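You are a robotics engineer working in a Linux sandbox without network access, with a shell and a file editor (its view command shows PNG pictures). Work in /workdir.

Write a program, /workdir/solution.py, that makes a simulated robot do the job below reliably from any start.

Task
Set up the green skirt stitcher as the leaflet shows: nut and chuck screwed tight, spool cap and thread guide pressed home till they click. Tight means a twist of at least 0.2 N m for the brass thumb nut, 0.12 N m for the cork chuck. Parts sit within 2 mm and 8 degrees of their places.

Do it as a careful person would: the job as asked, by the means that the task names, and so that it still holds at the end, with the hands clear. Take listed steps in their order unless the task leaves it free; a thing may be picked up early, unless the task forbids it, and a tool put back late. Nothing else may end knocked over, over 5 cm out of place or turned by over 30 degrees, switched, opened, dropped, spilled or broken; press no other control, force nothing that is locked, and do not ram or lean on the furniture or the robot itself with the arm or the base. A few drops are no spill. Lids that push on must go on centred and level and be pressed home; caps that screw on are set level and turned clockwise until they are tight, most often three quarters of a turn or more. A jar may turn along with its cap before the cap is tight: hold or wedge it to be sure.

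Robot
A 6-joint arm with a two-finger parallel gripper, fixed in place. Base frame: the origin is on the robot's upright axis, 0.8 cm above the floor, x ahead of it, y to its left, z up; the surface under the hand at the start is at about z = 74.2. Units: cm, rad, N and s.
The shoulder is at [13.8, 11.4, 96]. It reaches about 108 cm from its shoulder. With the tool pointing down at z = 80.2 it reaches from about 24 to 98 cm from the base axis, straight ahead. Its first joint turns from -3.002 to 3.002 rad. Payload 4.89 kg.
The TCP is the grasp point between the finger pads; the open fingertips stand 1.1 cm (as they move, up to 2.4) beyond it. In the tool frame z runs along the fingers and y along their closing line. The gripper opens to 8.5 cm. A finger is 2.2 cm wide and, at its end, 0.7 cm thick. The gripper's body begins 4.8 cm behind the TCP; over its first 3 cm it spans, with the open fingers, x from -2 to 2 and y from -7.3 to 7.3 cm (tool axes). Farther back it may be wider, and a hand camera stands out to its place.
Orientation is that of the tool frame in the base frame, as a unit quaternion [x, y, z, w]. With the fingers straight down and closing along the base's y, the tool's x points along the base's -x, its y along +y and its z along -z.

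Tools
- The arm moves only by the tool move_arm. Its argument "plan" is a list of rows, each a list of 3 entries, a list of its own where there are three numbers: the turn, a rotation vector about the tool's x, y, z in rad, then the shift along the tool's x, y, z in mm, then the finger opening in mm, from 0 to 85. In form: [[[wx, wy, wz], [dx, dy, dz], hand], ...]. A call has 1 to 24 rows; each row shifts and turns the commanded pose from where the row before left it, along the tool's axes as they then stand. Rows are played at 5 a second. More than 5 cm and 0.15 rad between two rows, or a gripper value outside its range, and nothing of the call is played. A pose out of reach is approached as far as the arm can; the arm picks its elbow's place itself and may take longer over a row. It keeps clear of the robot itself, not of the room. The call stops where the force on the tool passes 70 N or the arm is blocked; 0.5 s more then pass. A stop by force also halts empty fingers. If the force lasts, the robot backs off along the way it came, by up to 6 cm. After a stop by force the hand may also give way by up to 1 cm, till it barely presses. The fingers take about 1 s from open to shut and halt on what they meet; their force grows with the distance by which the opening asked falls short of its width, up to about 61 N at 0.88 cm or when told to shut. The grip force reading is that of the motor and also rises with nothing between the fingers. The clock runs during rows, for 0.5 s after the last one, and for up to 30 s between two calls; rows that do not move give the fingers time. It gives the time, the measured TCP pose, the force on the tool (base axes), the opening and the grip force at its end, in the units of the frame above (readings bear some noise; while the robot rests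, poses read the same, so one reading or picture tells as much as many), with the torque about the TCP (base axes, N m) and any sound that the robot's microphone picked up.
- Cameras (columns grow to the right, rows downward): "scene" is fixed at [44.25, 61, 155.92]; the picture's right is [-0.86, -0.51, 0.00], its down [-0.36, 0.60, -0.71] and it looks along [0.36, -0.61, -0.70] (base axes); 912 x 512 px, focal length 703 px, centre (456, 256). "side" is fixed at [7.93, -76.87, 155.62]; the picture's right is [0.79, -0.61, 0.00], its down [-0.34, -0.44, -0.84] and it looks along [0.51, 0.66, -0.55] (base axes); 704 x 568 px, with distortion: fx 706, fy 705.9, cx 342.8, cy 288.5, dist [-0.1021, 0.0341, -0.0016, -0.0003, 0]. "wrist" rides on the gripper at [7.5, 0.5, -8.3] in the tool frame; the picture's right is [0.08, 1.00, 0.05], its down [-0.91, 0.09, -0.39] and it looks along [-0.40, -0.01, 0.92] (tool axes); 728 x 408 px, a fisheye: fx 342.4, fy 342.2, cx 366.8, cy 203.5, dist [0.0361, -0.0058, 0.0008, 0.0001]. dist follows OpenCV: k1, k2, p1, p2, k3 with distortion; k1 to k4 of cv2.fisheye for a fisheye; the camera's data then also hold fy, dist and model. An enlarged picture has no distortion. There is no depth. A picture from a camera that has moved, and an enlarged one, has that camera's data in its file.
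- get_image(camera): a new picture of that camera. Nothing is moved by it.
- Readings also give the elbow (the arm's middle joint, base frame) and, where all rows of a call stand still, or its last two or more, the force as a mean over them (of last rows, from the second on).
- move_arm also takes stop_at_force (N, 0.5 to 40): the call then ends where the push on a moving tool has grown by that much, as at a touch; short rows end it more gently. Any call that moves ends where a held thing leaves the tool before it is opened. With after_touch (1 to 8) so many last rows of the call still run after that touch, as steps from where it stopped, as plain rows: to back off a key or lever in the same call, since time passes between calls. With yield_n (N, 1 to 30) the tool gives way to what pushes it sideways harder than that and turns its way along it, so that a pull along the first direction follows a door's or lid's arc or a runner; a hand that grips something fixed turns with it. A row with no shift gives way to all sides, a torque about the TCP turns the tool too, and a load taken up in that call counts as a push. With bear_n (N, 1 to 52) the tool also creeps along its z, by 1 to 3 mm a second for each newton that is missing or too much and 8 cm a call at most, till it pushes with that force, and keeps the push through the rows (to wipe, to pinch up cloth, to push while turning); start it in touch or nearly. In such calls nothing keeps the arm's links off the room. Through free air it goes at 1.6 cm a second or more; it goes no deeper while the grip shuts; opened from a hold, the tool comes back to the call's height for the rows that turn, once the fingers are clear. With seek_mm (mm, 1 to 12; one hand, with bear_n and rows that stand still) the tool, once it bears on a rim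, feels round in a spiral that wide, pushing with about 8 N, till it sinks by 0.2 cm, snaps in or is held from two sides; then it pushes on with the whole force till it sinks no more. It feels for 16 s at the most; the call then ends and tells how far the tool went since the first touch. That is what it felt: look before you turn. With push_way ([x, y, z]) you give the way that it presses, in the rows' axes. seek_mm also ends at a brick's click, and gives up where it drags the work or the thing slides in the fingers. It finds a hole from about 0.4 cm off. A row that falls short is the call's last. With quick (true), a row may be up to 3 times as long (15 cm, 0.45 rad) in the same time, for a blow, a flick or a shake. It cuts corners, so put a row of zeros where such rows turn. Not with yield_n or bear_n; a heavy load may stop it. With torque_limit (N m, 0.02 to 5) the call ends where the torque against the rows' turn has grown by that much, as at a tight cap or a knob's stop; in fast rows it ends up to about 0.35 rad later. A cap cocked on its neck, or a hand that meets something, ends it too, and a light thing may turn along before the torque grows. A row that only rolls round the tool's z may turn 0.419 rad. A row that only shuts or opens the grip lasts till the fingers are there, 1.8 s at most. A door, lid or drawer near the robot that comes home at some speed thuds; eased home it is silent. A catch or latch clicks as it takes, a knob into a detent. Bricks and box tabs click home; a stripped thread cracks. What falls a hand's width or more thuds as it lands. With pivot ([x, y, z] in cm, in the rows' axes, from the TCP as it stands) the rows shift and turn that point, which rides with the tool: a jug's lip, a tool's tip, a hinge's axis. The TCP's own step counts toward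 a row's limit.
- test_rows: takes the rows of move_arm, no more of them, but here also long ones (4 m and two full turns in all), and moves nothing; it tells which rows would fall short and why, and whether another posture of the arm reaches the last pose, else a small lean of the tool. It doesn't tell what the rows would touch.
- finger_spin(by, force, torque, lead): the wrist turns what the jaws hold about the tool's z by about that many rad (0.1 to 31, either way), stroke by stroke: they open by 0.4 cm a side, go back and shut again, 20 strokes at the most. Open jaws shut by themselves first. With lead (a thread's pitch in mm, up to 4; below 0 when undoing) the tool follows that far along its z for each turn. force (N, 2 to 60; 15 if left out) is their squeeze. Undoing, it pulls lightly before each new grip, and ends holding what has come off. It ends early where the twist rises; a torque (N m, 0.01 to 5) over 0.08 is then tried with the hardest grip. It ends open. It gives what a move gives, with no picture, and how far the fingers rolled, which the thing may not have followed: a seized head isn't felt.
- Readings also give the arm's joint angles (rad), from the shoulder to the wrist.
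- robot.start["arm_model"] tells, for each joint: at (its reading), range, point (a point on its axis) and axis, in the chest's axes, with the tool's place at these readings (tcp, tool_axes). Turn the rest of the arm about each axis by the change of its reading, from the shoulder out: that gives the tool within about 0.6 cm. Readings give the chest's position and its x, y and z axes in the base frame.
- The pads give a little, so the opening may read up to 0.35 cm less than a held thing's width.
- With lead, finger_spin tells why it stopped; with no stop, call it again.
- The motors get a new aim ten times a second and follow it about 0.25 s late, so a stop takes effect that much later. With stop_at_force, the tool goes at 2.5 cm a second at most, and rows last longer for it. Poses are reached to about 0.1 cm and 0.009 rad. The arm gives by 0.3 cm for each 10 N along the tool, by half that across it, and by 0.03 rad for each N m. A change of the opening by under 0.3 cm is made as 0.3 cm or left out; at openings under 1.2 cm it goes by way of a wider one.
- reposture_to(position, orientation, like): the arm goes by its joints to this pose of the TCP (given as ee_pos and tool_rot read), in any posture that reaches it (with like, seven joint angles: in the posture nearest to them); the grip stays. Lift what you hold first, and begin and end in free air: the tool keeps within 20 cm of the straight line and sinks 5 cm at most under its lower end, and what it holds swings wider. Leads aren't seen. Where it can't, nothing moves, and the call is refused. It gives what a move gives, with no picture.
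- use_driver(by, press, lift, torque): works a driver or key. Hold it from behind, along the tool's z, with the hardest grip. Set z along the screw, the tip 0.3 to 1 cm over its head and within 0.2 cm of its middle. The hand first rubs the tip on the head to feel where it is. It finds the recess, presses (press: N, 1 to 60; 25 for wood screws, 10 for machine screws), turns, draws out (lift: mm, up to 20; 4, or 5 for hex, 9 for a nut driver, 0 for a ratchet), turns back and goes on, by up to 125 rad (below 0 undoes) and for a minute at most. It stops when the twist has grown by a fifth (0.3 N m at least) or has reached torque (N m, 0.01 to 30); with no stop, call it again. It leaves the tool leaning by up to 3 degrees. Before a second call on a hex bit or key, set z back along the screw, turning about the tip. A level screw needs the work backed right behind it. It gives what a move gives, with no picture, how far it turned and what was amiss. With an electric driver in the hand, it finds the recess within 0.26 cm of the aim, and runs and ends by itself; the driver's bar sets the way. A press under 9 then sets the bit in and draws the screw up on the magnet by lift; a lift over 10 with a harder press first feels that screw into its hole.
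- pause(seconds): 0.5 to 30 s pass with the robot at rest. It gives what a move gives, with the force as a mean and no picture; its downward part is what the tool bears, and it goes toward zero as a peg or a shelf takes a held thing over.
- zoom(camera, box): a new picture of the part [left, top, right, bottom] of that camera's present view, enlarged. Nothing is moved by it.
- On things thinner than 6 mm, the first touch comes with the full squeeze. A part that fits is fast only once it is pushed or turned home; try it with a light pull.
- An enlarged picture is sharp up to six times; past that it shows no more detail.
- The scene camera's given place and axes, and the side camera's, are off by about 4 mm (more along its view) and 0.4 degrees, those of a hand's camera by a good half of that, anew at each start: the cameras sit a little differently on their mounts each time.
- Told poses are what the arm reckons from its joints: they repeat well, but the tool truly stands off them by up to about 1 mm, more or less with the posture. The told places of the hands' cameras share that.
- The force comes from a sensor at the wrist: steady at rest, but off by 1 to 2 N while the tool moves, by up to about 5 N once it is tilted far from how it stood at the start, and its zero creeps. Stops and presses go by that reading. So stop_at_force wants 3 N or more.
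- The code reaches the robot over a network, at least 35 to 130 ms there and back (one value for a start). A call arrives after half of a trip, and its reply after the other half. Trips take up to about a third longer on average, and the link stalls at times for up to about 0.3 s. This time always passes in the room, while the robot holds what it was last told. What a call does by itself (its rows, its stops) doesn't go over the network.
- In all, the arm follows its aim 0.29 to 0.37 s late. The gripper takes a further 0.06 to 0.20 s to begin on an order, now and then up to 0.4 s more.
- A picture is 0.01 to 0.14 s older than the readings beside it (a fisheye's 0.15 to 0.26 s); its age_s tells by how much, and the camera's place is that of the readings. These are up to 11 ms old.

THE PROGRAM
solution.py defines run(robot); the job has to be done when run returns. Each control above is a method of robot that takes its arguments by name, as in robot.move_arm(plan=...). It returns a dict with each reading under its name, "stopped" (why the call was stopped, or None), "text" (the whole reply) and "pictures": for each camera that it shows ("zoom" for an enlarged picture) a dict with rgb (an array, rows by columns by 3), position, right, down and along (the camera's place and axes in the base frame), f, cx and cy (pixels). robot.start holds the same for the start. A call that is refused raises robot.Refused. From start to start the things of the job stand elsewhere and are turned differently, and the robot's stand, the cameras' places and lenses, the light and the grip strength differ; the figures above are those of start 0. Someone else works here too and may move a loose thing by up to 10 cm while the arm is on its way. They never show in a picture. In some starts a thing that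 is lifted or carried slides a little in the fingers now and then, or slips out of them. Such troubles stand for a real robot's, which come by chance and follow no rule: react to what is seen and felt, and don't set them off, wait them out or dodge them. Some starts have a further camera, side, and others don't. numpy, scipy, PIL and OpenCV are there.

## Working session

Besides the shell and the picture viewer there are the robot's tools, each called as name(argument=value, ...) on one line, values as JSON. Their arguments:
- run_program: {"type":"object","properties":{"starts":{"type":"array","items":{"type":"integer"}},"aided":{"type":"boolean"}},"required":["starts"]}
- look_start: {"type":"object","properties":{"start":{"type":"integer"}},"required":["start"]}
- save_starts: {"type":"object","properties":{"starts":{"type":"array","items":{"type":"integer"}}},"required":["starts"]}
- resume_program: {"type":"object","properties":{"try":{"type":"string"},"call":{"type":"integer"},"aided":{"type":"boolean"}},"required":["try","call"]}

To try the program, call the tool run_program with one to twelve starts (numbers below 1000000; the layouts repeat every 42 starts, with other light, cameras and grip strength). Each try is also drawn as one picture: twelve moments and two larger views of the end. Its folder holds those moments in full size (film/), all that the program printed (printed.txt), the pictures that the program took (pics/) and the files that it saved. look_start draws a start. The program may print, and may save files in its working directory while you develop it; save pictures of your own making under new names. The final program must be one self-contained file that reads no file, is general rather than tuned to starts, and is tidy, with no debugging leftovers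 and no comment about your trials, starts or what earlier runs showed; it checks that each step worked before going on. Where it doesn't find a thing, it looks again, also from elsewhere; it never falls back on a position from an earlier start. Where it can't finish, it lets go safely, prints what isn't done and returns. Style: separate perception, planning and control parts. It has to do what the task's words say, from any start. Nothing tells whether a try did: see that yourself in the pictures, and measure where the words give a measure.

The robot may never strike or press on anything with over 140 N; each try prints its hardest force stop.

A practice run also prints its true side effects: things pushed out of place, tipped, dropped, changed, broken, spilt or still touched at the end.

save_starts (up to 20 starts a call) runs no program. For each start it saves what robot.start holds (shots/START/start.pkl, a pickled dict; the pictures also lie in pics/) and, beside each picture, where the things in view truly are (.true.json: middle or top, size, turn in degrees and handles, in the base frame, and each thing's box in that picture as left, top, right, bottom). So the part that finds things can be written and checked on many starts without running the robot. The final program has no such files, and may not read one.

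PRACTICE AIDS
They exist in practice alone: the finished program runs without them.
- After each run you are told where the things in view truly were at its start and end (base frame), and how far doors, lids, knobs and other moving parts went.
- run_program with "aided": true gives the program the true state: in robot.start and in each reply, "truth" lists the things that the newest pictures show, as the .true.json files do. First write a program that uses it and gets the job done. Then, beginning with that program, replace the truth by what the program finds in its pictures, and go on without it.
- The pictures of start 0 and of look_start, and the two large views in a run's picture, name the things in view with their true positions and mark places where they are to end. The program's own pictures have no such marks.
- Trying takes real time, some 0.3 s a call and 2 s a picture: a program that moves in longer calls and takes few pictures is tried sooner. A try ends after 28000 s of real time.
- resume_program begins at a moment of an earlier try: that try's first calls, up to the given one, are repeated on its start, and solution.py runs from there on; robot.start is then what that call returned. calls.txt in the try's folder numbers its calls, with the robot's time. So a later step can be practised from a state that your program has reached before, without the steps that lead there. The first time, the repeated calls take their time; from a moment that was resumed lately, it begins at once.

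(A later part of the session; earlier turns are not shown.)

View /workdir/v/a.png

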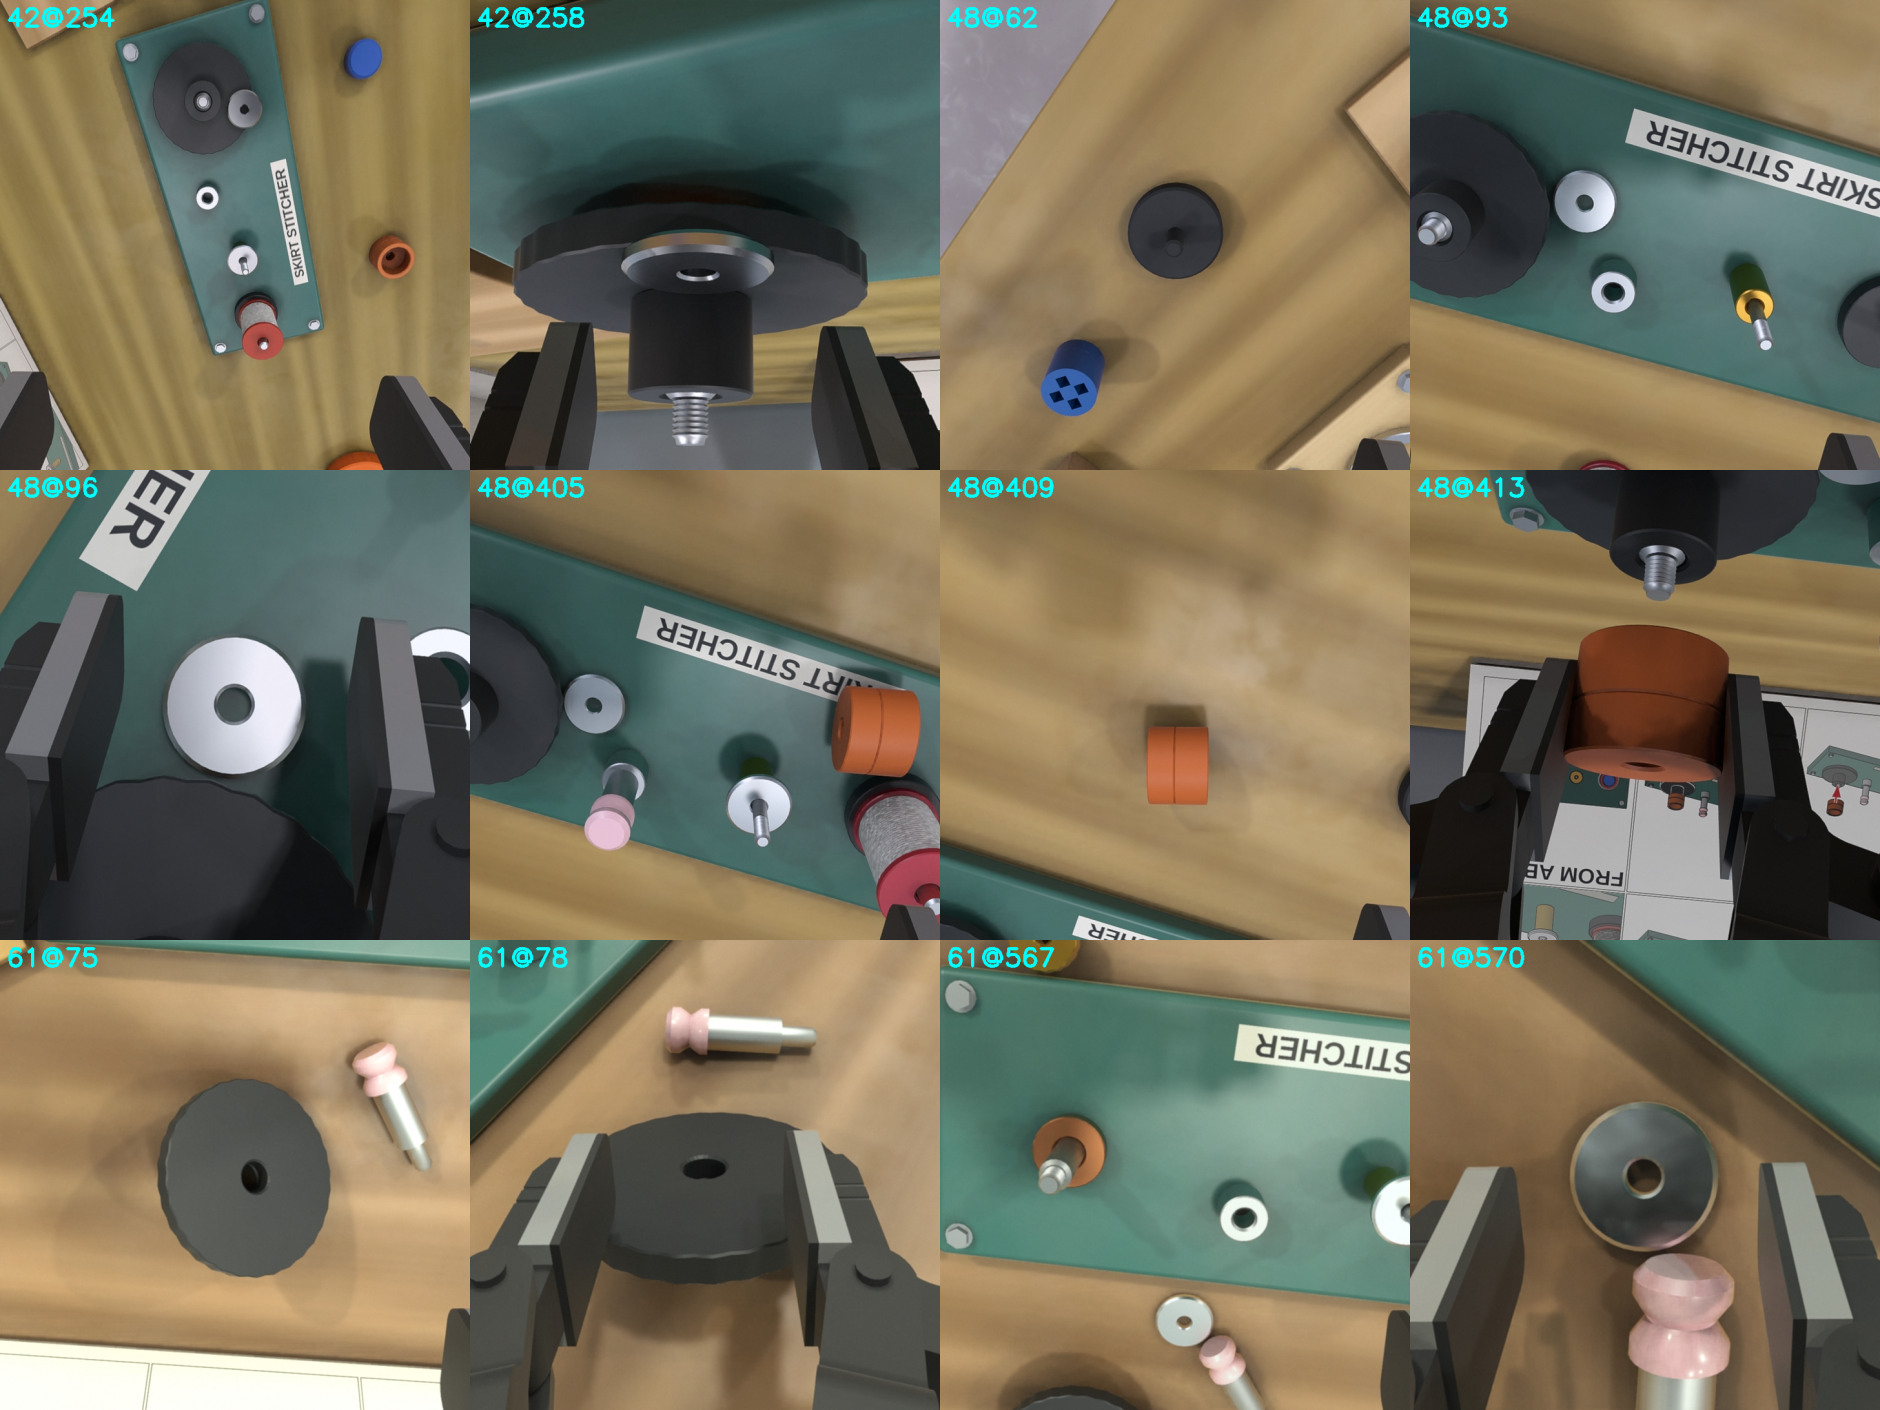

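```bash
cd /workdir && ls && cat mk.sh && wc -l src/*.py && cat src/a_model.py
```

```text
dev
mk.sh
pics
runs
shots
solution.py
src
start0
survey.py
v
#!/bin/bash
cd /workdir; cat src/[a-e]_*.py "$@" > solution.py
  301 src/a_model.py
  490 src/b_perception.py
  330 src/c_planning.py
  148 src/d_control.py
  333 src/e_job.py
 1602 total
"""Sets up the skirt stitcher: twelve parts go onto four posts in the leaflet's order.

The file has five parts: the model of the kit, perception, planning, control and the job.
Lengths are in cm, angles in rad and forces in N, in the robot's base frame unless noted.
"""
from contextlib import suppress
from dataclasses import dataclass, replace
from functools import cached_property
from itertools import product

import cv2
import numpy as np
from scipy.optimize import least_squares
from scipy.spatial import cKDTree
from scipy.spatial.transform import Rotation

# ======================================================================================
# Model: geometry helpers and the shapes of the kit
# ======================================================================================

UP = np.array([0.0, 0.0, 1.0])


class Setback(Exception):
    """A step did not work out; the job may try it again."""


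class Stuck(Exception):
    """The job can't go on."""


def first(items):
    return items[0]


def unit(v):
    v = np.asarray(v, float)
    return v / np.maximum(np.linalg.norm(v, axis=-1, keepdims=True), 1e-12)


def level(angle):
    """The level unit vector with this bearing."""
    return np.array([np.cos(angle), np.sin(angle), 0.0])


def bearing(v):
    return np.arctan2(v[1], v[0])


def span(v):
    """The level length of a vector, or of each in an array."""
    return np.hypot(v[..., 0], v[..., 1])


def angle_between(a, b):
    return np.arctan2(np.linalg.norm(np.cross(a, b)), np.dot(a, b))


def turn(vector):
    return Rotation.from_rotvec(vector).as_matrix()


def turn_vector(matrix):
    return Rotation.from_matrix(matrix).as_rotvec()


def swing(a, b):
    """The shortest rotation that takes direction a to direction b."""
    about = np.cross(a, b)
    if np.linalg.norm(about) < 1e-9:
        about = np.cross(a, np.eye(3)[np.argmin(np.abs(a))])
    return turn(unit(about) * angle_between(a, b))


@dataclass(frozen=True, eq=False)
class Pose:
    """A frame: its origin p, and its axes as the columns of R."""
    p: np.ndarray
    R: np.ndarray

    @property
    def axis(self):
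        return self.R[:, 2]

    def __matmul__(self, other):
        return Pose(self.p + self.R @ other.p, self.R @ other.R)

    def inverse(self):
        return Pose(-self.p @ self.R, self.R.T)

    def outward(self, points):
        return np.asarray(points, float) @ self.R.T + self.p

    def inward(self, points):
        return (np.asarray(points, float) - self.p) @ self.R

    def shifted(self, shift):
        return Pose(self.p + shift, self.R)


class Shape:
    """A solid of revolution about its middle, from an outline of (radius, height) corners."""
    CELL = 0.01

    def __init__(self, outline, scale=1.0):
        corners = np.array(outline, float) * scale
        self.radius, self.height = corners.max(0)
        self.outline = corners - [0.0, self.height / 2]
        self.extent = np.hypot(self.radius, self.height / 2)
        grid = np.zeros((int(self.height / self.CELL) + 6, int(self.radius / self.CELL) + 4), np.uint8)
        cv2.fillPoly(grid, [np.round(corners / self.CELL + [0, 2]).astype(np.int32)], 1)
        self.section = cv2.erode(grid, np.ones((3, 3))) > 0
        profile, _ = join([segment(a, b, 0.25) for a, b in zip(self.outline, np.roll(self.outline, -1, 0))])
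        self.skin, _ = join([circle(r, z, int(2 * np.pi * r / 0.25) + 1) for r, z in profile if r > 0])

    def contains(self, points):
        rows, columns = self.section.shape
        r = np.minimum(span(points) / self.CELL + 0.5, columns - 1)
        z = np.clip((points[..., 2] + self.height / 2) / self.CELL + 2.5, 0, rows - 1)
        return self.section[z.astype(int), r.astype(int)]

    def drop(self, axis):
        """How far the lowest point lies under the middle when the solid has this axis."""
        return np.max(self.outline[:, 0] * span(axis) - self.outline[:, 1] * axis[2])

    def rims(self, spacing):
        """Points and tangents on the circles that the outline's sharp corners sweep."""
        sides = unit(self.outline - np.roll(self.outline, 1, 0))
        sharp = self.outline[np.sum(sides * np.roll(sides, -1, 0), 1) < 0.75]
        return join([circle(r, z, int(np.clip(2 * np.pi * r / spacing, 12, 64))) for r, z in sharp if r > 0])

    def shows(self, points, eye):
        """Which of these points on the surface can be seen from the eye."""
        steps = np.r_[0.02, 0.04, np.arange(0.07, 2 * self.extent, 0.1)]
        return ~self.contains(points[:, None] + steps[:, None] * unit(eye - points)[:, None]).any(1)

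    def contour(self, eye, spacing=0.12):
        """Points and tangents of the rims and silhouette lines that show from the eye."""
        curves = [self.rims(spacing)]
        for (r, z), (dr, dz) in zip(self.outline, np.roll(self.outline, -1, 0) - self.outline):
            if dz < spacing:
                continue
            facing = (r + dr / dz * (eye[2] - z)) / max(span(eye), 1e-6)
            for side in (-1, 1) if abs(facing) < 1 else ():
                out = level(bearing(eye) + side * np.arccos(facing))
                curves.append(segment(out * r + UP * z, out * (r + dr) + UP * (z + dz), spacing))
        points, tangents = join(curves)
        seen = self.shows(points, eye)
        return points[seen], tangents[seen]


def circle(radius, height, count):
    a = np.arange(count) * 2 * np.pi / count
    points = np.column_stack([radius * np.cos(a), radius * np.sin(a), np.full(count, height)])
    return points, np.column_stack([-np.sin(a), np.cos(a), np.zeros(count)])


def segment(a, b, spacing):
    count = int(np.ceil(np.linalg.norm(b - a) / spacing))
    share = (np.arange(count)[:, None] + 0.5) / count
    return a + share * (b - a), np.tile(unit(b - a), (count, 1))


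def join(pairs):
    return tuple(np.concatenate(side) for side in zip(*pairs))


def tube(outer, inner, height, bevel, lead=0.08):
    return ((inner + lead, 0), (outer - bevel, 0), (outer, bevel), (outer, height - bevel),
            (outer - bevel, height), (inner + lead, height), (inner, height - lead), (inner, lead))


# The stitcher at its nominal size. The origin is the middle of the plate's top, x runs from
# the spool pin to the wheel spindle, and the name label lies on the side of negative y.
PLATE_HALF = np.array([15.0, 6.25])
PLATE_THICKNESS = 1.6
LABEL = np.array([[-9.0, -5.3, 0.03], [3.0, -5.3, 0.03], [3.0, -3.9, 0.03], [-9.0, -3.9, 0.03]])
BOLT, BOLT_RADIUS = np.array([13.9, 5.1, 0.1]), 0.57
BARE_PLATE = np.array([4.0, -2.5, 0.0])
POSTS = {
    "pin": ((-10.8, 0.5), ((0, 0), (0.4, 0), (0.4, 7.25), (0.28, 7.4), (0, 7.4))),
    "stud": ((-4.0, 0.5), ((0, 0), (0.3, 0), (0.3, 4.63), (0.3, 6.05), (0.2, 6.2), (0, 6.2))),
    "socket": ((1.8, 2.2), ((0.435, 0), (1.0, 0), (1.0, 1.55), (0.95, 1.6), (0.53, 1.6), (0.435, 1.5))),
    "spindle": ((9.2, 0.5), ((0, 0), (0.6, 0), (0.6, 3.7), (0.4, 3.85), (0.4, 4.68), (0.3, 4.85), (0, 4.85))),
}

# Colours as the lowest and highest (hue in degrees, saturation, value), with the label as white.
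BLACK = (-90, 0.0, 0.0), (270, 0.3, 0.52)
STEEL = (-90, 0.0, 0.38), (270, 0.24, 9.0)
RED = (-18, 0.42, 0.3), (12, 1.0, 9.0)
PINK = (-75, 0.1, 0.5), (12, 0.42, 9.0)
BLUE = (200, 0.35, 0.2), (245, 1.0, 9.0)
YELLOW = (33, 0.56, 0.45), (64, 1.0, 9.0)
BRASS = (27, 0.57, 0.12), (64, 1.0, 9.0)
BRONZE = (6, 0.46, 0.2), (32, 1.0, 9.0)
ORANGE = (8, 0.52, 0.25), (42, 1.0, 9.0)
COLOUR_LEEWAY = (-8, -0.1, -0.1), (8, 0.1, 0.15)
ANY_PALE = (0, 0.15, 1.0)


@dataclass(frozen=True)
class Kind:
    """A kind of part at its nominal size.

    The pads hold it at one of the (radius, height) `grips`, best at the first. Between the heights
    `plain` it is grey or white instead of `colour`. It usually rests at one of the `tilts` from upright,
    and at least the share `least_match` of its edges shows in a picture.
    """
    name: str
    colour: tuple
    grips: tuple
    outline: tuple
    reversible: bool = False
    plain: tuple = (-1.0, -1.0)
    tilts: tuple = (0.0,)
    least_match: float = 0.45


RING = Kind("bronze ring", BRONZE, ((1.5, 0.4),), tube(1.5, 0.64, 0.8, 0.05), reversible=True)
PILLAR = Kind("brass pillar", BRASS, ((0.8, 2.0),), tube(0.8, 0.333, 3.0, 0.05), reversible=True)
SEAT = Kind("spool seat", BLACK, ((2.2, 0.5),), tube(2.2, 0.44, 1.0, 0.05), reversible=True)
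DISC = Kind("tension disc", STEEL, ((1.4, 0.2),), tube(1.4, 0.333, 0.4, 0.1, 0.06), reversible=True)
BUFFER = Kind("tension buffer", YELLOW, ((0.9, 0.6),), tube(0.9, 0.333, 1.2, 0.15), reversible=True)
SPOOL = Kind("thread spool", RED, ((1.9, 4.9),), (
    (0.52, 0), (1.9, 0), (1.9, 0.35), (1.7, 0.35), (1.7, 5.15), (1.9, 5.15), (1.9, 5.5), (0.52, 5.5),
    (0.44, 5.42), (0.44, 0.08)), reversible=True, plain=(0.36, 5.14))
WHEEL = Kind("hand wheel", BLACK, ((1.39, 2.7),), (
    (0.71, 0), (3.97, 0), (3.97, 0.8), (1.39, 0.8), (1.39, 2.95), (1.34, 3.0), (0.71, 3.0), (0.63, 2.92),
    (0.63, 0.08)))
GUIDE = Kind("thread guide", PINK, ((0.9, 4.9), (0.7, 2.5)), (
    (0, 0), (0.3, 0), (0.4, 0.1), (0.4, 1.4), (0.7, 1.4), (0.7, 4.2), (0.9, 4.2), (0.9, 4.5), (0.65, 4.86),
    (0.65, 4.94), (0.9, 5.3), (0.9, 5.56), (0.87, 5.63), (0.7, 5.8), (0, 5.8)),
    plain=(-1.0, 4.19), tilts=(1.33, 1.52, 1.7), least_match=0.33)
CHUCK = Kind("cork chuck", ORANGE, ((1.8, 1.9),), (
    (0.51, 0), (1.75, 0), (1.8, 0.05), (1.8, 2.65), (1.75, 2.7), (1.38, 2.7), (1.38, 1.23), (0.435, 1.23),
    (0.435, 0.08)))
NUT = Kind("brass thumb nut", BRASS, ((1.33, 1.45),), (
    (0.41, 0), (0.77, 0), (0.77, 0.55), (1.33, 0.55), (1.33, 1.45), (1.28, 1.5), (0.41, 1.5), (0.33, 1.42),
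    (0.33, 0.08)))
CAP = Kind("spool cap", BLUE, ((1.4, 1.3),), (
    (0.51, 0), (1.35, 0), (1.4, 0.05), (1.4, 1.3), (1.2, 1.5), (0, 1.5), (0, 0.95), (0.43, 0.95), (0.43, 0.08)))
KINDS = (RING, PILLAR, SEAT, WHEEL, DISC, SPOOL, GUIDE, BUFFER, CHUCK, NUT, CAP)


@dataclass(frozen=True)
class Step:
    """A part's place: its post and the height of its foot. It may click home or need a twist (N m)."""
    kind: Kind
    post: str
    seat: float
    clicks: bool = False
    twist: float = 0.0

    @property
    def stands_off(self):
        """How far over its seat the part may stay until it is pressed or screwed down."""
        return 0.8 if self.twist else 0.3 if self.clicks else 0.0


STEPS = (
    Step(RING, "spindle", 0.0), Step(PILLAR, "stud", 0.0), Step(SEAT, "pin", 0.0),
    Step(WHEEL, "spindle", 0.8), Step(DISC, "stud", 3.0), Step(SPOOL, "pin", 1.0),
    Step(DISC, "stud", 3.4),
    Step(GUIDE, "socket", 0.2, clicks=True), Step(BUFFER, "stud", 3.8),
    Step(CHUCK, "spindle", 3.8, twist=0.12), Step(NUT, "stud", 5.0, twist=0.2), Step(CAP, "pin", 6.5, clicks=True),
)


@dataclass(frozen=True, eq=False)
class Part:
    """A part somewhere: its pose has z along its axis; `match` is the share of its edges that were seen."""
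    kind: Kind
    shape: Shape
    pose: Pose
    match: float = 0.0

    @property
    def foot(self):
        return self.pose.p - self.pose.axis * self.shape.height / 2

    @property
    def lowest(self):
        return self.pose.p[2] - self.shape.drop(self.pose.axis)

    @property
    def tilt(self):
        return angle_between(self.pose.axis, UP)

    @property
    def skin(self):
        return self.pose.outward(self.shape.skin)

    def moved(self, frame):
        return replace(self, pose=frame @ self.pose)

    def shifted(self, shift):
        return replace(self, pose=self.pose.shifted(shift))

    def pointed(self, axis):
        """The part turned about its middle to have this axis."""
        return replace(self, pose=Pose(self.pose.p, swing(self.pose.axis, axis) @ self.pose.R))
```

```bash
cd /workdir && cat src/b_perception.py | head -420
```

```text
# ======================================================================================
# Perception
# ======================================================================================

class View:
    """A picture without distortion. `mount` corrects the told camera pose: shift, then turn."""

    def __init__(self, picture, mount=np.zeros(6)):
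        self.rgb = picture["rgb"]
        axes = np.column_stack([picture[name] for name in ("right", "down", "along")])
        self.told = Pose(np.array(picture["position"], float), Rotation.from_matrix(axes).as_matrix())
        self.camera = nudged(self.told, mount)
        self.focal = float(picture["f"])
        self.centre = np.array([picture["cx"], picture["cy"]], float) - 0.5
        self.smooth = cv2.GaussianBlur(self.rgb.astype(np.float32), (0, 0), 0.9)
        self.tone = np.log(self.smooth + 25.0)

    def project(self, points, mount=None):
        local = (self.camera if mount is None else nudged(self.told, mount)).inward(points)
        return local[..., :2] / np.maximum(local[..., 2:], 1e-3) * self.focal + self.centre

    def on_plane(self, pixels, height):
        """Where the rays through these pixels meet a level plane."""
        flat = (np.asarray(pixels, float) - self.centre) / self.focal
        rays = np.concatenate([flat, np.ones_like(flat[..., :1])], -1) @ self.camera.R.T
        return self.camera.p + rays * (height - self.camera.p[2]) / np.minimum(rays[..., 2:], -1e-3)

    def inside(self, pixels, margin=3):
        return np.all((pixels >= margin) & (pixels < np.array(self.rgb.shape[1::-1]) - margin), -1)

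    def from_above(self, middle, half, cell):
        """The level square round `middle` as seen from above: colours, points, and which show."""
        steps = np.arange(-half, half, cell)
        points = middle + np.stack([*np.meshgrid(steps, steps), np.zeros((len(steps),) * 2)], -1)
        pixels = self.project(points)
        return sample(self.smooth, pixels), points, self.inside(pixels)


def nudged(pose, change):
    """The pose shifted by change[:3] and turned by change[3:6], both in its own axes."""
    return pose @ Pose(np.asarray(change[:3]), turn(change[3:6]))


def sample(image, pixels):
    pixels = np.asarray(pixels, np.float32)
    return cv2.remap(image, pixels[..., 0], pixels[..., 1], cv2.INTER_LINEAR, borderMode=cv2.BORDER_REPLICATE)


def blobs(mask, least):
    """The connected regions of a mask that have at least so many cells, largest first."""
    count, labels, stats, _ = cv2.connectedComponentsWithStats(mask.astype(np.uint8))
    order = sorted(range(1, count), key=lambda i: -stats[i, cv2.CC_STAT_AREA])
    return [labels == i for i in order if stats[i, cv2.CC_STAT_AREA] >= least]


def rectangle(points):
    """The smallest level rectangle round points: its pose (x along the length) and its sides."""
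    (x, y), (length, width), degrees = cv2.minAreaRect(points[:, :2].astype(np.float32))
    if length < width:
        length, width, degrees = width, length, degrees + 90
    return Pose(np.array([x, y, points[0, 2]]), turn(UP * np.radians(degrees))), np.array([length, width])


def edges_near(view, pixels, normals, reach):
    """Offsets and strengths (0 to 1) of the picture's edges along each normal."""
    steps = np.arange(-reach - 2, reach + 3)
    along = normals[:, ::-1] * [-1, 1]
    line = pixels[:, None] + steps[:, None] * normals[:, None]
    left, middle, right = (sample(view.tone, line + k * along[:, None]) for k in (-1.5, 0.0, 1.5))
    mean = (left + middle + right) / 3
    across = np.linalg.norm(mean[:, 2:] - mean[:, :-2], axis=-1) / 2
    aslant = np.linalg.norm(right - left, axis=-1)[:, 2:-2] / 3
    before, here, after = across[:, :-2], across[:, 1:-1], across[:, 2:]
    peak = (here > before) & (here >= after) & (aslant < 0.5 * here) & view.inside(pixels)[:, None]
    fine = 0.5 * (before - after) / np.minimum(before - 2 * here + after, -1e-9)
    return steps[2:-2] + np.where(peak, fine, 0.0), peak * here ** 2 / (here ** 2 + 0.025 ** 2)


def align(views, contour, draw, start, spread, reaches, prior=None):
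    """Fits a model's edges to those of the pictures, from coarse to fine.

    contour(x, view) gives the model's visible points and tangents, draw(x, k, points) their
    pixels in view k. `spread` tells how far each parameter may stray from `prior`, `reaches`
    how many pixels away edges are sought. Gives the parameters and each view's share of matches.
    """
    x, spread = np.array(start, float), np.array(spread, float)
    prior = x.copy() if prior is None else prior
    for reach in reaches:
        curves = [contour(x, view) for view in views]

        def drawn(values, ahead=0.0):
            return [draw(values, k, points + ahead * tangents) for k, (points, tangents) in enumerate(curves)]

        pixels = drawn(x)
        normals = [unit((b - a)[:, ::-1] * [-1, 1]) for a, b in zip(pixels, drawn(x, 0.01))]
        offsets, strengths = join([edges_near(*each, 2 * reach) for each in zip(views, pixels, normals)])
        flat, across, rows = np.concatenate(pixels), np.concatenate(normals), np.arange(len(offsets))
        slopes = np.column_stack([np.sum((np.concatenate(drawn(x + 1e-3 * spread * e)) - flat) * across, 1) / 1e-3
                                  for e in np.eye(len(x))])
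        step = np.zeros(len(x))
        for width in np.geomspace(reach, reach / 2, 6):
            pull = strengths * np.exp(-0.5 * ((offsets - (slopes @ step)[:, None]) / width) ** 2)
            best = pull.argmax(1)
            weighted = slopes.T * pull[rows, best] / (3 * width) ** 2
            step = np.linalg.solve(weighted @ slopes + np.eye(len(x)),
                                   weighted @ offsets[rows, best] - (x - prior) / spread)
        x = x + step * spread
    matches = np.split(pull[rows, best], np.cumsum([len(p) for p in pixels])[:-1])
    return x, np.array([m.mean() for m in matches])


# ---------------------------------------------------------------------------- the stitcher

def find_plate(view, height):
    """The rough pose of the green plate on the wooden table, its ends not yet told apart, or None."""
    middle = view.on_plane(np.array(view.rgb.shape[1::-1]) / 2, height)
    colours, points, seen = view.from_above(middle, 90.0, 0.25)
    red, green, blue = np.moveaxis(colours + 1, -1, 0)
    found = [(1.2, None)]
    for greenness in (1.03, 1.15, 1.3):
        mask = seen & (green > greenness * red) & (green > 0.85 * blue) & (blue > 0.83 * greenness * red)
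        for blob in blobs(cv2.morphologyEx(np.uint8(mask), cv2.MORPH_OPEN, np.ones((3, 3))), 100 / 0.25 ** 2):
            pose, sides = rectangle(points[blob])
            around = cv2.dilate(np.uint8(blob), np.ones((25, 25))) > blob
            not_wood = np.mean(red[around] < 1.25 * blue[around])
            found.append((np.abs(np.log(sides / (2 * PLATE_HALF))).sum() + not_wood, pose))
    return min(found, key=first)[1]


def find_label(view, plate):
    """The plate's pose turned the right way round and the pixels of its label's corners, or None."""
    colours, points, seen = view.from_above(plate.p, 20.0, 0.05)
    on_plate = seen & np.all(np.abs(plate.inward(points)[..., :2]) < PLATE_HALF + [-2.5, 1.0], -1)
    if not on_plate.any():
        return None
    light = 1.5 * colours[..., 0] - colours[..., 1]
    dark, bright = np.percentile(light[on_plate], [30, 98.5])
    for share in (0.5, 0.6, 0.4, 0.7, 0.3, 0.8):
        for blob in blobs(light > dark + share * (bright - dark), 6 / 0.05 ** 2):
            label, sides = rectangle(points[blob])
            if on_plate[blob].all() and np.abs(np.log(sides / np.ptp(LABEL, axis=0)[:2])).max() < 0.25:
                if label.inward(plate.p)[1] < 0:
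                    label = Pose(label.p, turn(UP * np.pi) @ label.R)
                corners = label.outward(np.sign(LABEL - LABEL.mean(0)) * np.r_[sides / 2, 0])
                return Pose(label.outward(-LABEL.mean(0)), label.R), view.project(corners)
    return None


class Stitcher:
    """The plate's pose and scale together with the hand camera's mount, as the pictures give them."""
    POST_SHAPES = {name: Shape(outline) for name, (_, outline) in POSTS.items()}
    MOUNT_SPREAD = [0.25, 0.25, 0.5, 0.005, 0.005, 0.005]

    def __init__(self, values):
        self.values = np.array(values, float)
        self.pose = Pose(self.values[:3], turn(UP * self.values[3]))
        self.scale, self.mount = self.values[4], self.values[5:]
        self.table = self.values[2] - PLATE_THICKNESS * self.scale

    def point(self, nominal):
        return self.pose.outward(np.asarray(nominal, float) * self.scale)

    def on_post(self, post, height):
        return self.point([*POSTS[post][0], height])

    def post_top(self, post):
        return self.on_post(post, self.POST_SHAPES[post].height)

    def seated(self, step):
        """The step's part as it sits when it is home."""
        shape = Shape(step.kind.outline, self.scale)
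        return Part(step.kind, shape, Pose(self.on_post(step.post, step.seat) + UP * shape.height / 2, np.eye(3)))

    def gap(self, part, step):
        """How far a part is from its place."""
        return np.linalg.norm(part.foot - self.on_post(step.post, step.seat))

    def has_on(self, part, step, tolerance):
        """Whether there is a part that is in line with the step's post and this close to its place."""
        return (part is not None and self.gap(part, step) < tolerance and part.tilt < 0.12
                and span(part.foot - self.post_top(step.post)) < 0.25)

    def is_under(self, points, margin=0.0):
        return np.all(np.abs(self.pose.inward(points)[..., :2]) < PLATE_HALF * self.scale + margin, -1)

    def skin(self):
        along, across = np.meshgrid(*(np.linspace(-half, half, int(7 * half)) for half in PLATE_HALF))
        top = np.column_stack([along.ravel(), across.ravel(), np.zeros(along.size)])
        posts = [shape.skin + [*POSTS[name][0], shape.height / 2] for name, shape in self.POST_SHAPES.items()]
        return self.point(np.concatenate([top, *posts]))

    def contour(self, view):
        eye = self.pose.inward(view.camera.p) / self.scale
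        curves = [segment(a, b, 0.25) for a, b in zip(LABEL, np.roll(LABEL, -1, 0))]
        points, tangents = circle(BOLT_RADIUS, 0.0, 20)
        curves += [(points + BOLT * [sx, sy, 1], tangents) for sx in (-1, 1) for sy in (-1, 1)]
        for name, shape in self.POST_SHAPES.items():
            middle = np.r_[POSTS[name][0], shape.height / 2]
            points, tangents = shape.contour(eye - middle)
            curves.append((points + middle, tangents))
        return join(curves)

    @classmethod
    def from_labels(cls, views, corners, plate):
        start = np.r_[plate.p, bearing(plate.R[:, 0]), 1.0, np.zeros(6)]
        spread = np.r_[3.0, 3.0, 3.0, 0.3, 0.1, cls.MOUNT_SPREAD]

        def misfit(x):
            gaps = [view.project(cls(x).point(LABEL), x[5:]) - seen for view, seen in zip(views, corners)]
            return np.r_[np.ravel(gaps) / 2.0, (x - start) / spread]

        return cls(least_squares(misfit, start, x_scale=spread, loss="soft_l1").x)

    def refined(self, views, reaches, touched=None):
        """Fitted to the edges in all views; `touched` is the plate's height as the fingers felt it."""
        start = self.values.copy()
        if touched is not None:
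            start[5:8] += (touched - start[2]) * views[0].told.R[2]
            start[2] = touched
        spread = np.r_[1.0, 1.0, 1.0 if touched is None else 0.001, 0.1, 0.05, self.MOUNT_SPREAD]
        x, matches = align(views, lambda x, view: Stitcher(x).contour(view),
                           lambda x, k, points: views[k].project(Stitcher(x).point(points), x[5:]),
                           start, spread, reaches, np.r_[start[:5], np.zeros(6)])
        return Stitcher(x), matches

    def white(self, views):
        """The colour of the label's paper."""
        shares = np.random.default_rng(0).uniform(0.1, 0.9, (20, 20, 3))
        points = self.point(LABEL[0] + shares * (LABEL[2] - LABEL[0]))
        return np.percentile([sample(view.smooth, view.project(points)) for view in views], 75, axis=(0, 1, 2))


# ------------------------------------------------------------------------------- the parts

def match_of(part):
    return part.match


def fitted(part, views, shift, tilt, reaches):
    """The part fitted to the pictures' edges; it may stray by about `shift` (base axes) and `tilt`."""
    def posed(x):
        return Pose(part.pose.p + x[:3], part.pose.R @ turn([x[3], x[4], 0.0]))

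    x, matches = align(views, lambda x, view: part.shape.contour(posed(x).inward(view.camera.p)),
                       lambda x, k, points: views[k].project(posed(x).outward(points)),
                       np.zeros(5), np.r_[np.ones(3) * shift, tilt, tilt], reaches)
    return replace(part, pose=posed(x), match=matches.mean())


def levelled(part):
    """The part set level if it nearly is."""
    return part.pointed(UP * np.sign(part.pose.axis[2])) if span(part.pose.axis) < 0.1 else part


def seen_again(part, views, view):
    """The part fitted to one more view, or None if it doesn't show there."""
    part = fitted(part, [*views, view, view], 0.3, 0.05, (14, 8, 4, 2, 2))
    return part if fitted(part, [view], 0.05, 0.02, (3, 2)).match > 0.3 else None


def seen_in_hand(held, tool, view):
    """A held part as it shows now; it may have slid down or swung between the pads."""
    def merit(part):
        return part.match - 0.4 * span(part.pose.p - held.pose.p) - 0.6 * angle_between(part.pose.axis, held.pose.axis)

    kept = fitted(held, [view], 0.06, 0.015, (18, 12, 6, 3, 2))
    pads = Pose(tool.p + tool.axis, tool.R)
    slips = [(pads @ Pose(np.zeros(3), turn([0.0, swung, 0.0]))).shifted(-UP * sunk) @ pads.inverse()
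             for sunk in (0.0, 0.3, 0.6, 0.9) for swung in (0.0, -0.15, 0.15, -0.3, 0.3)]
    moved = max((fitted(held.moved(slip), [view], 0.15, 0.08, (14, 8, 4, 2, 2)) for slip in slips), key=merit)
    return moved if merit(moved) > merit(kept) + 0.08 else kept


def edge_field(view):
    """Edge strength and direction as a complex number per pixel, with the direction's angle doubled."""
    dx, dy = (cv2.Sobel(view.tone, cv2.CV_32F, *order) / 8 for order in ((1, 0), (0, 1)))
    doubled = (dx * dx - dy * dy).sum(-1) + 2j * (dx * dy).sum(-1)
    return doubled / (np.abs(doubled) + 0.025 ** 2)


def thinned(points, cell):
    """The indices of one point for each cube of this size."""
    return np.unique(np.floor(points / cell), axis=0, return_index=True)[1]


def axes_tilted(tilt, step):
    """Unit vectors all round at this tilt from upright, about `step` apart."""
    return circle(np.sin(tilt), np.cos(tilt), int(2 * np.pi * np.sin(tilt) / step) + 1)[0]


class Scan:
    """Three views of one place from close together, and the edges in space that they agree on.

    A lenient scan accepts parts whose colours and edges match less well.
    """
    WINDOW = np.stack(np.meshgrid(*[np.arange(-4, 5, 2)] * 2), -1).reshape(-1, 2)
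    CEILING = 0.6
    BURNT_OUT = 225
    ANY_TILT = (0.0, 0.35, 0.75, 1.33, 1.53, 1.73, 2.42, 2.8, np.pi)

    def __init__(self, views, stitcher, white, lenient):
        self.views, self.stitcher, self.lenient = views, stitcher, lenient
        self.hsv = cv2.cvtColor(views[0].smooth / white.astype(np.float32), cv2.COLOR_RGB2HSV)
        self.hsv[..., 0] = (self.hsv[..., 0] + 90) % 360 - 90
        self.hsv[views[0].smooth.min(-1) > self.BURNT_OUT] = ANY_PALE
        self.field = edge_field(views[0])
        self.points = self.triangulate()

    def triangulate(self):
        """Sweeps a level plane up from the table and keeps the edges that match at one height only."""
        main, table = self.views[0], self.stitcher.table
        eye, height = main.camera.p, main.camera.p[2] - table
        edges = np.argwhere(cv2.Canny(np.uint8(100 * (main.tone - 3.2)), 16, 30, L2gradient=True))[:, ::-1]
        if len(edges) == 0:
            return np.zeros((0, 3))
        pixels = edges[thinned(edges, 4)][:20000]
        windows = np.float32(pixels[:, None] + self.WINDOW)
        details = [cv2.GaussianBlur(v.tone, (0, 0), 0.8) - cv2.GaussianBlur(v.tone, (0, 0), 2.5) for v in self.views]
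        own = unit(sample(details[0], windows).reshape(len(pixels), -1))
        step = 0.8 * height / (main.focal * np.linalg.norm(self.views[1].camera.p - eye))
        depths = height / np.arange(1 - 3 * step, 1 / (1 - self.CEILING), step)
        square = main.on_plane(main.centre, table) - eye + circle(5.0, 0.0, 4)[0]

        def likeness(depth, view, detail):
            corners = [np.float32(v.project(eye + square * depth / height)) for v in (main, view)]
            there = cv2.perspectiveTransform(windows, cv2.getPerspectiveTransform(*corners))
            other = sample(detail, there).reshape(len(pixels), -1)
            return np.einsum("ij,ij->i", other, own) / np.sqrt(np.einsum("ij,ij->i", other, other) + 1e-3)

        scores = np.array([np.min([likeness(depth, *pair) for pair in zip(self.views[1:], details[1:])], 0)
                           for depth in depths])
        best, score = scores.argmax(0), scores.max(0)
        rival = np.where(np.abs(np.arange(len(depths))[:, None] - best) > 5, scores, -1).max(0)
        points = eye + (main.on_plane(pixels, table) - eye) * depths[best, None] / height
        points = points[(score > 0.85) & (1 - rival > 3 * (1 - score))]
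        return points[cKDTree(points).query_ball_point(points, 0.02 * height, return_length=True) >= 5]

    def find(self, kind, tilts):
        """The loose parts of this kind that lie at about these tilts."""
        shape, found = Shape(kind.outline, self.stitcher.scale), []
        tilts = [tilt for tilt in tilts if tilt < 1.7 or not kind.reversible]
        for seed in self.seeds(kind, shape):
            found += self.confirm(self.guesses(Part(kind, shape, Pose(seed, np.eye(3))), tilts), (7, 4, 2, 2))
        return found

    def confirm(self, guesses, reaches):
        """The guess that fits the views best, in a list that is empty if none is plausible."""
        fits = [fitted(guess, self.views, 0.6, 0.12, reaches) for guess in guesses]
        return sorted(filter(self.is_plausible, fits), key=match_of)[-1:]

    def find_again(self, guess):
        """The best part of the guess's kind in these views, or None if none matches well."""
        least_match = guess.kind.least_match + (0.02 if self.lenient else 0.08)
        found = self.confirm([guess], (12, 7, 4, 2, 2)) + self.find(guess.kind, self.ANY_TILT)
        found = [levelled(part) for part in found if part.match > least_match]
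        return max(found, key=lambda part: part.match - 0.01 * span(part.pose.p - guess.pose.p), default=None)

    def mask(self, colour):
        limits = np.float32(colour) + self.lenient * np.float32(COLOUR_LEEWAY)
        return cv2.inRange(self.hsv, *limits) / np.float32(255)

    def seeds(self, kind, shape):
        """Places near the table where edges of the kind's colour gather."""
        low = self.points[self.points[:, 2] < self.stitcher.table + 2 * shape.extent + 2]
        if len(low) == 0:
            return
        mask = cv2.dilate(cv2.erode(self.mask(kind.colour), np.ones((3, 3))), np.ones((11, 11)))
        left = low[sample(mask, self.views[0].project(low)[None])[0] > 0.5]
        while len(left):
            crowd = cKDTree(left).query_ball_point(left, 2.0, return_length=True)
            if crowd.max() < 5:
                return
            distances = span(left - left[crowd.argmax()])
            yield left[distances < 2.0].mean(0)
            left = left[distances > 2.5]

    def tinted_pixels(self, part):
        """Where the part's coloured surface shows in the first view."""
        view, skin = self.views[0], part.shape.skin[::3]
        height = (skin[:, 2] + part.shape.height / 2) / self.stitcher.scale
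        skin = skin[(height < part.kind.plain[0]) | (height > part.kind.plain[1])]
        return view.project(part.pose.outward(skin[part.shape.shows(skin, part.pose.inward(view.camera.p))]))

    def guesses(self, seed, tilts):
        """Slides the part's outline and colour round a seed at each tilt; gives the few best placings."""
        view, shape = self.views[0], seed.shape
        centre, per_cm = view.project(seed.pose.p), view.focal / view.camera.inward(seed.pose.p)[2]
        cell = (0.055 + 0.015 * shape.extent) * per_cm
        reach, half = (int(cm * per_cm / cell) for cm in (shape.extent + 1.0, 1.15 * shape.extent + 0.1))
        steps = np.arange(-reach - half, reach + half + 1) * cell
        grid = centre + np.stack(np.meshgrid(steps, steps), -1)
        layers = (self.field.real, self.field.imag, self.mask(seed.kind.colour))
        window = cv2.GaussianBlur(np.dstack([sample(layer, grid) for layer in layers]), (0, 0), 0.8)

        def cells(pixels):
            return tuple(np.clip(np.round((pixels - centre) / cell), -half, half).astype(int).T[::-1] + half)

        def slid(axis):
            height = self.stitcher.table + 0.7 + shape.drop(axis)
            part = replace(seed, pose=Pose(view.on_plane(centre, height), swing(UP, axis)))
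            points, tangents = shape.contour(part.pose.inward(view.camera.p), 0.2)
            pixels, tinted = view.project(part.pose.outward(points)), self.tinted_pixels(part)
            doubled = -(unit(view.project(part.pose.outward(points + 0.01 * tangents)) - pixels) @ [1, 1j]) ** 2
            template = np.zeros((2 * half + 1, 2 * half + 1, 3), np.float32)
            np.add.at(template[..., :2], cells(pixels), np.column_stack([doubled.real, doubled.imag]) / len(pixels))
            np.add.at(template[..., 2], cells(tinted), 0.3 / len(tinted))
            _, score, _, at = cv2.minMaxLoc(cv2.matchTemplate(window, template, cv2.TM_CCORR))
            middle = view.on_plane(centre + (np.array(at) - reach) * cell, height)
            return score, replace(part, pose=Pose(middle, part.pose.R))

        best = [max(map(slid, axes_tilted(tilt, max(0.45 / shape.extent, 0.15))), key=first) for tilt in tilts]
        return [part for score, part in sorted(best, key=first)[-4:] if score > 0.8 * seed.kind.least_match]

    def is_plausible(self, part):
        """Whether the part has its edges and its colour, and rests on the table, a board or the plate."""
        stitcher, least_match = self.stitcher, part.kind.least_match
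        colour = sample(self.mask(part.kind.colour), self.tinted_pixels(part)[None]).mean()
        on_post = any(span(part.pose.p - stitcher.post_top(post)) < 0.9 for post in POSTS)
```

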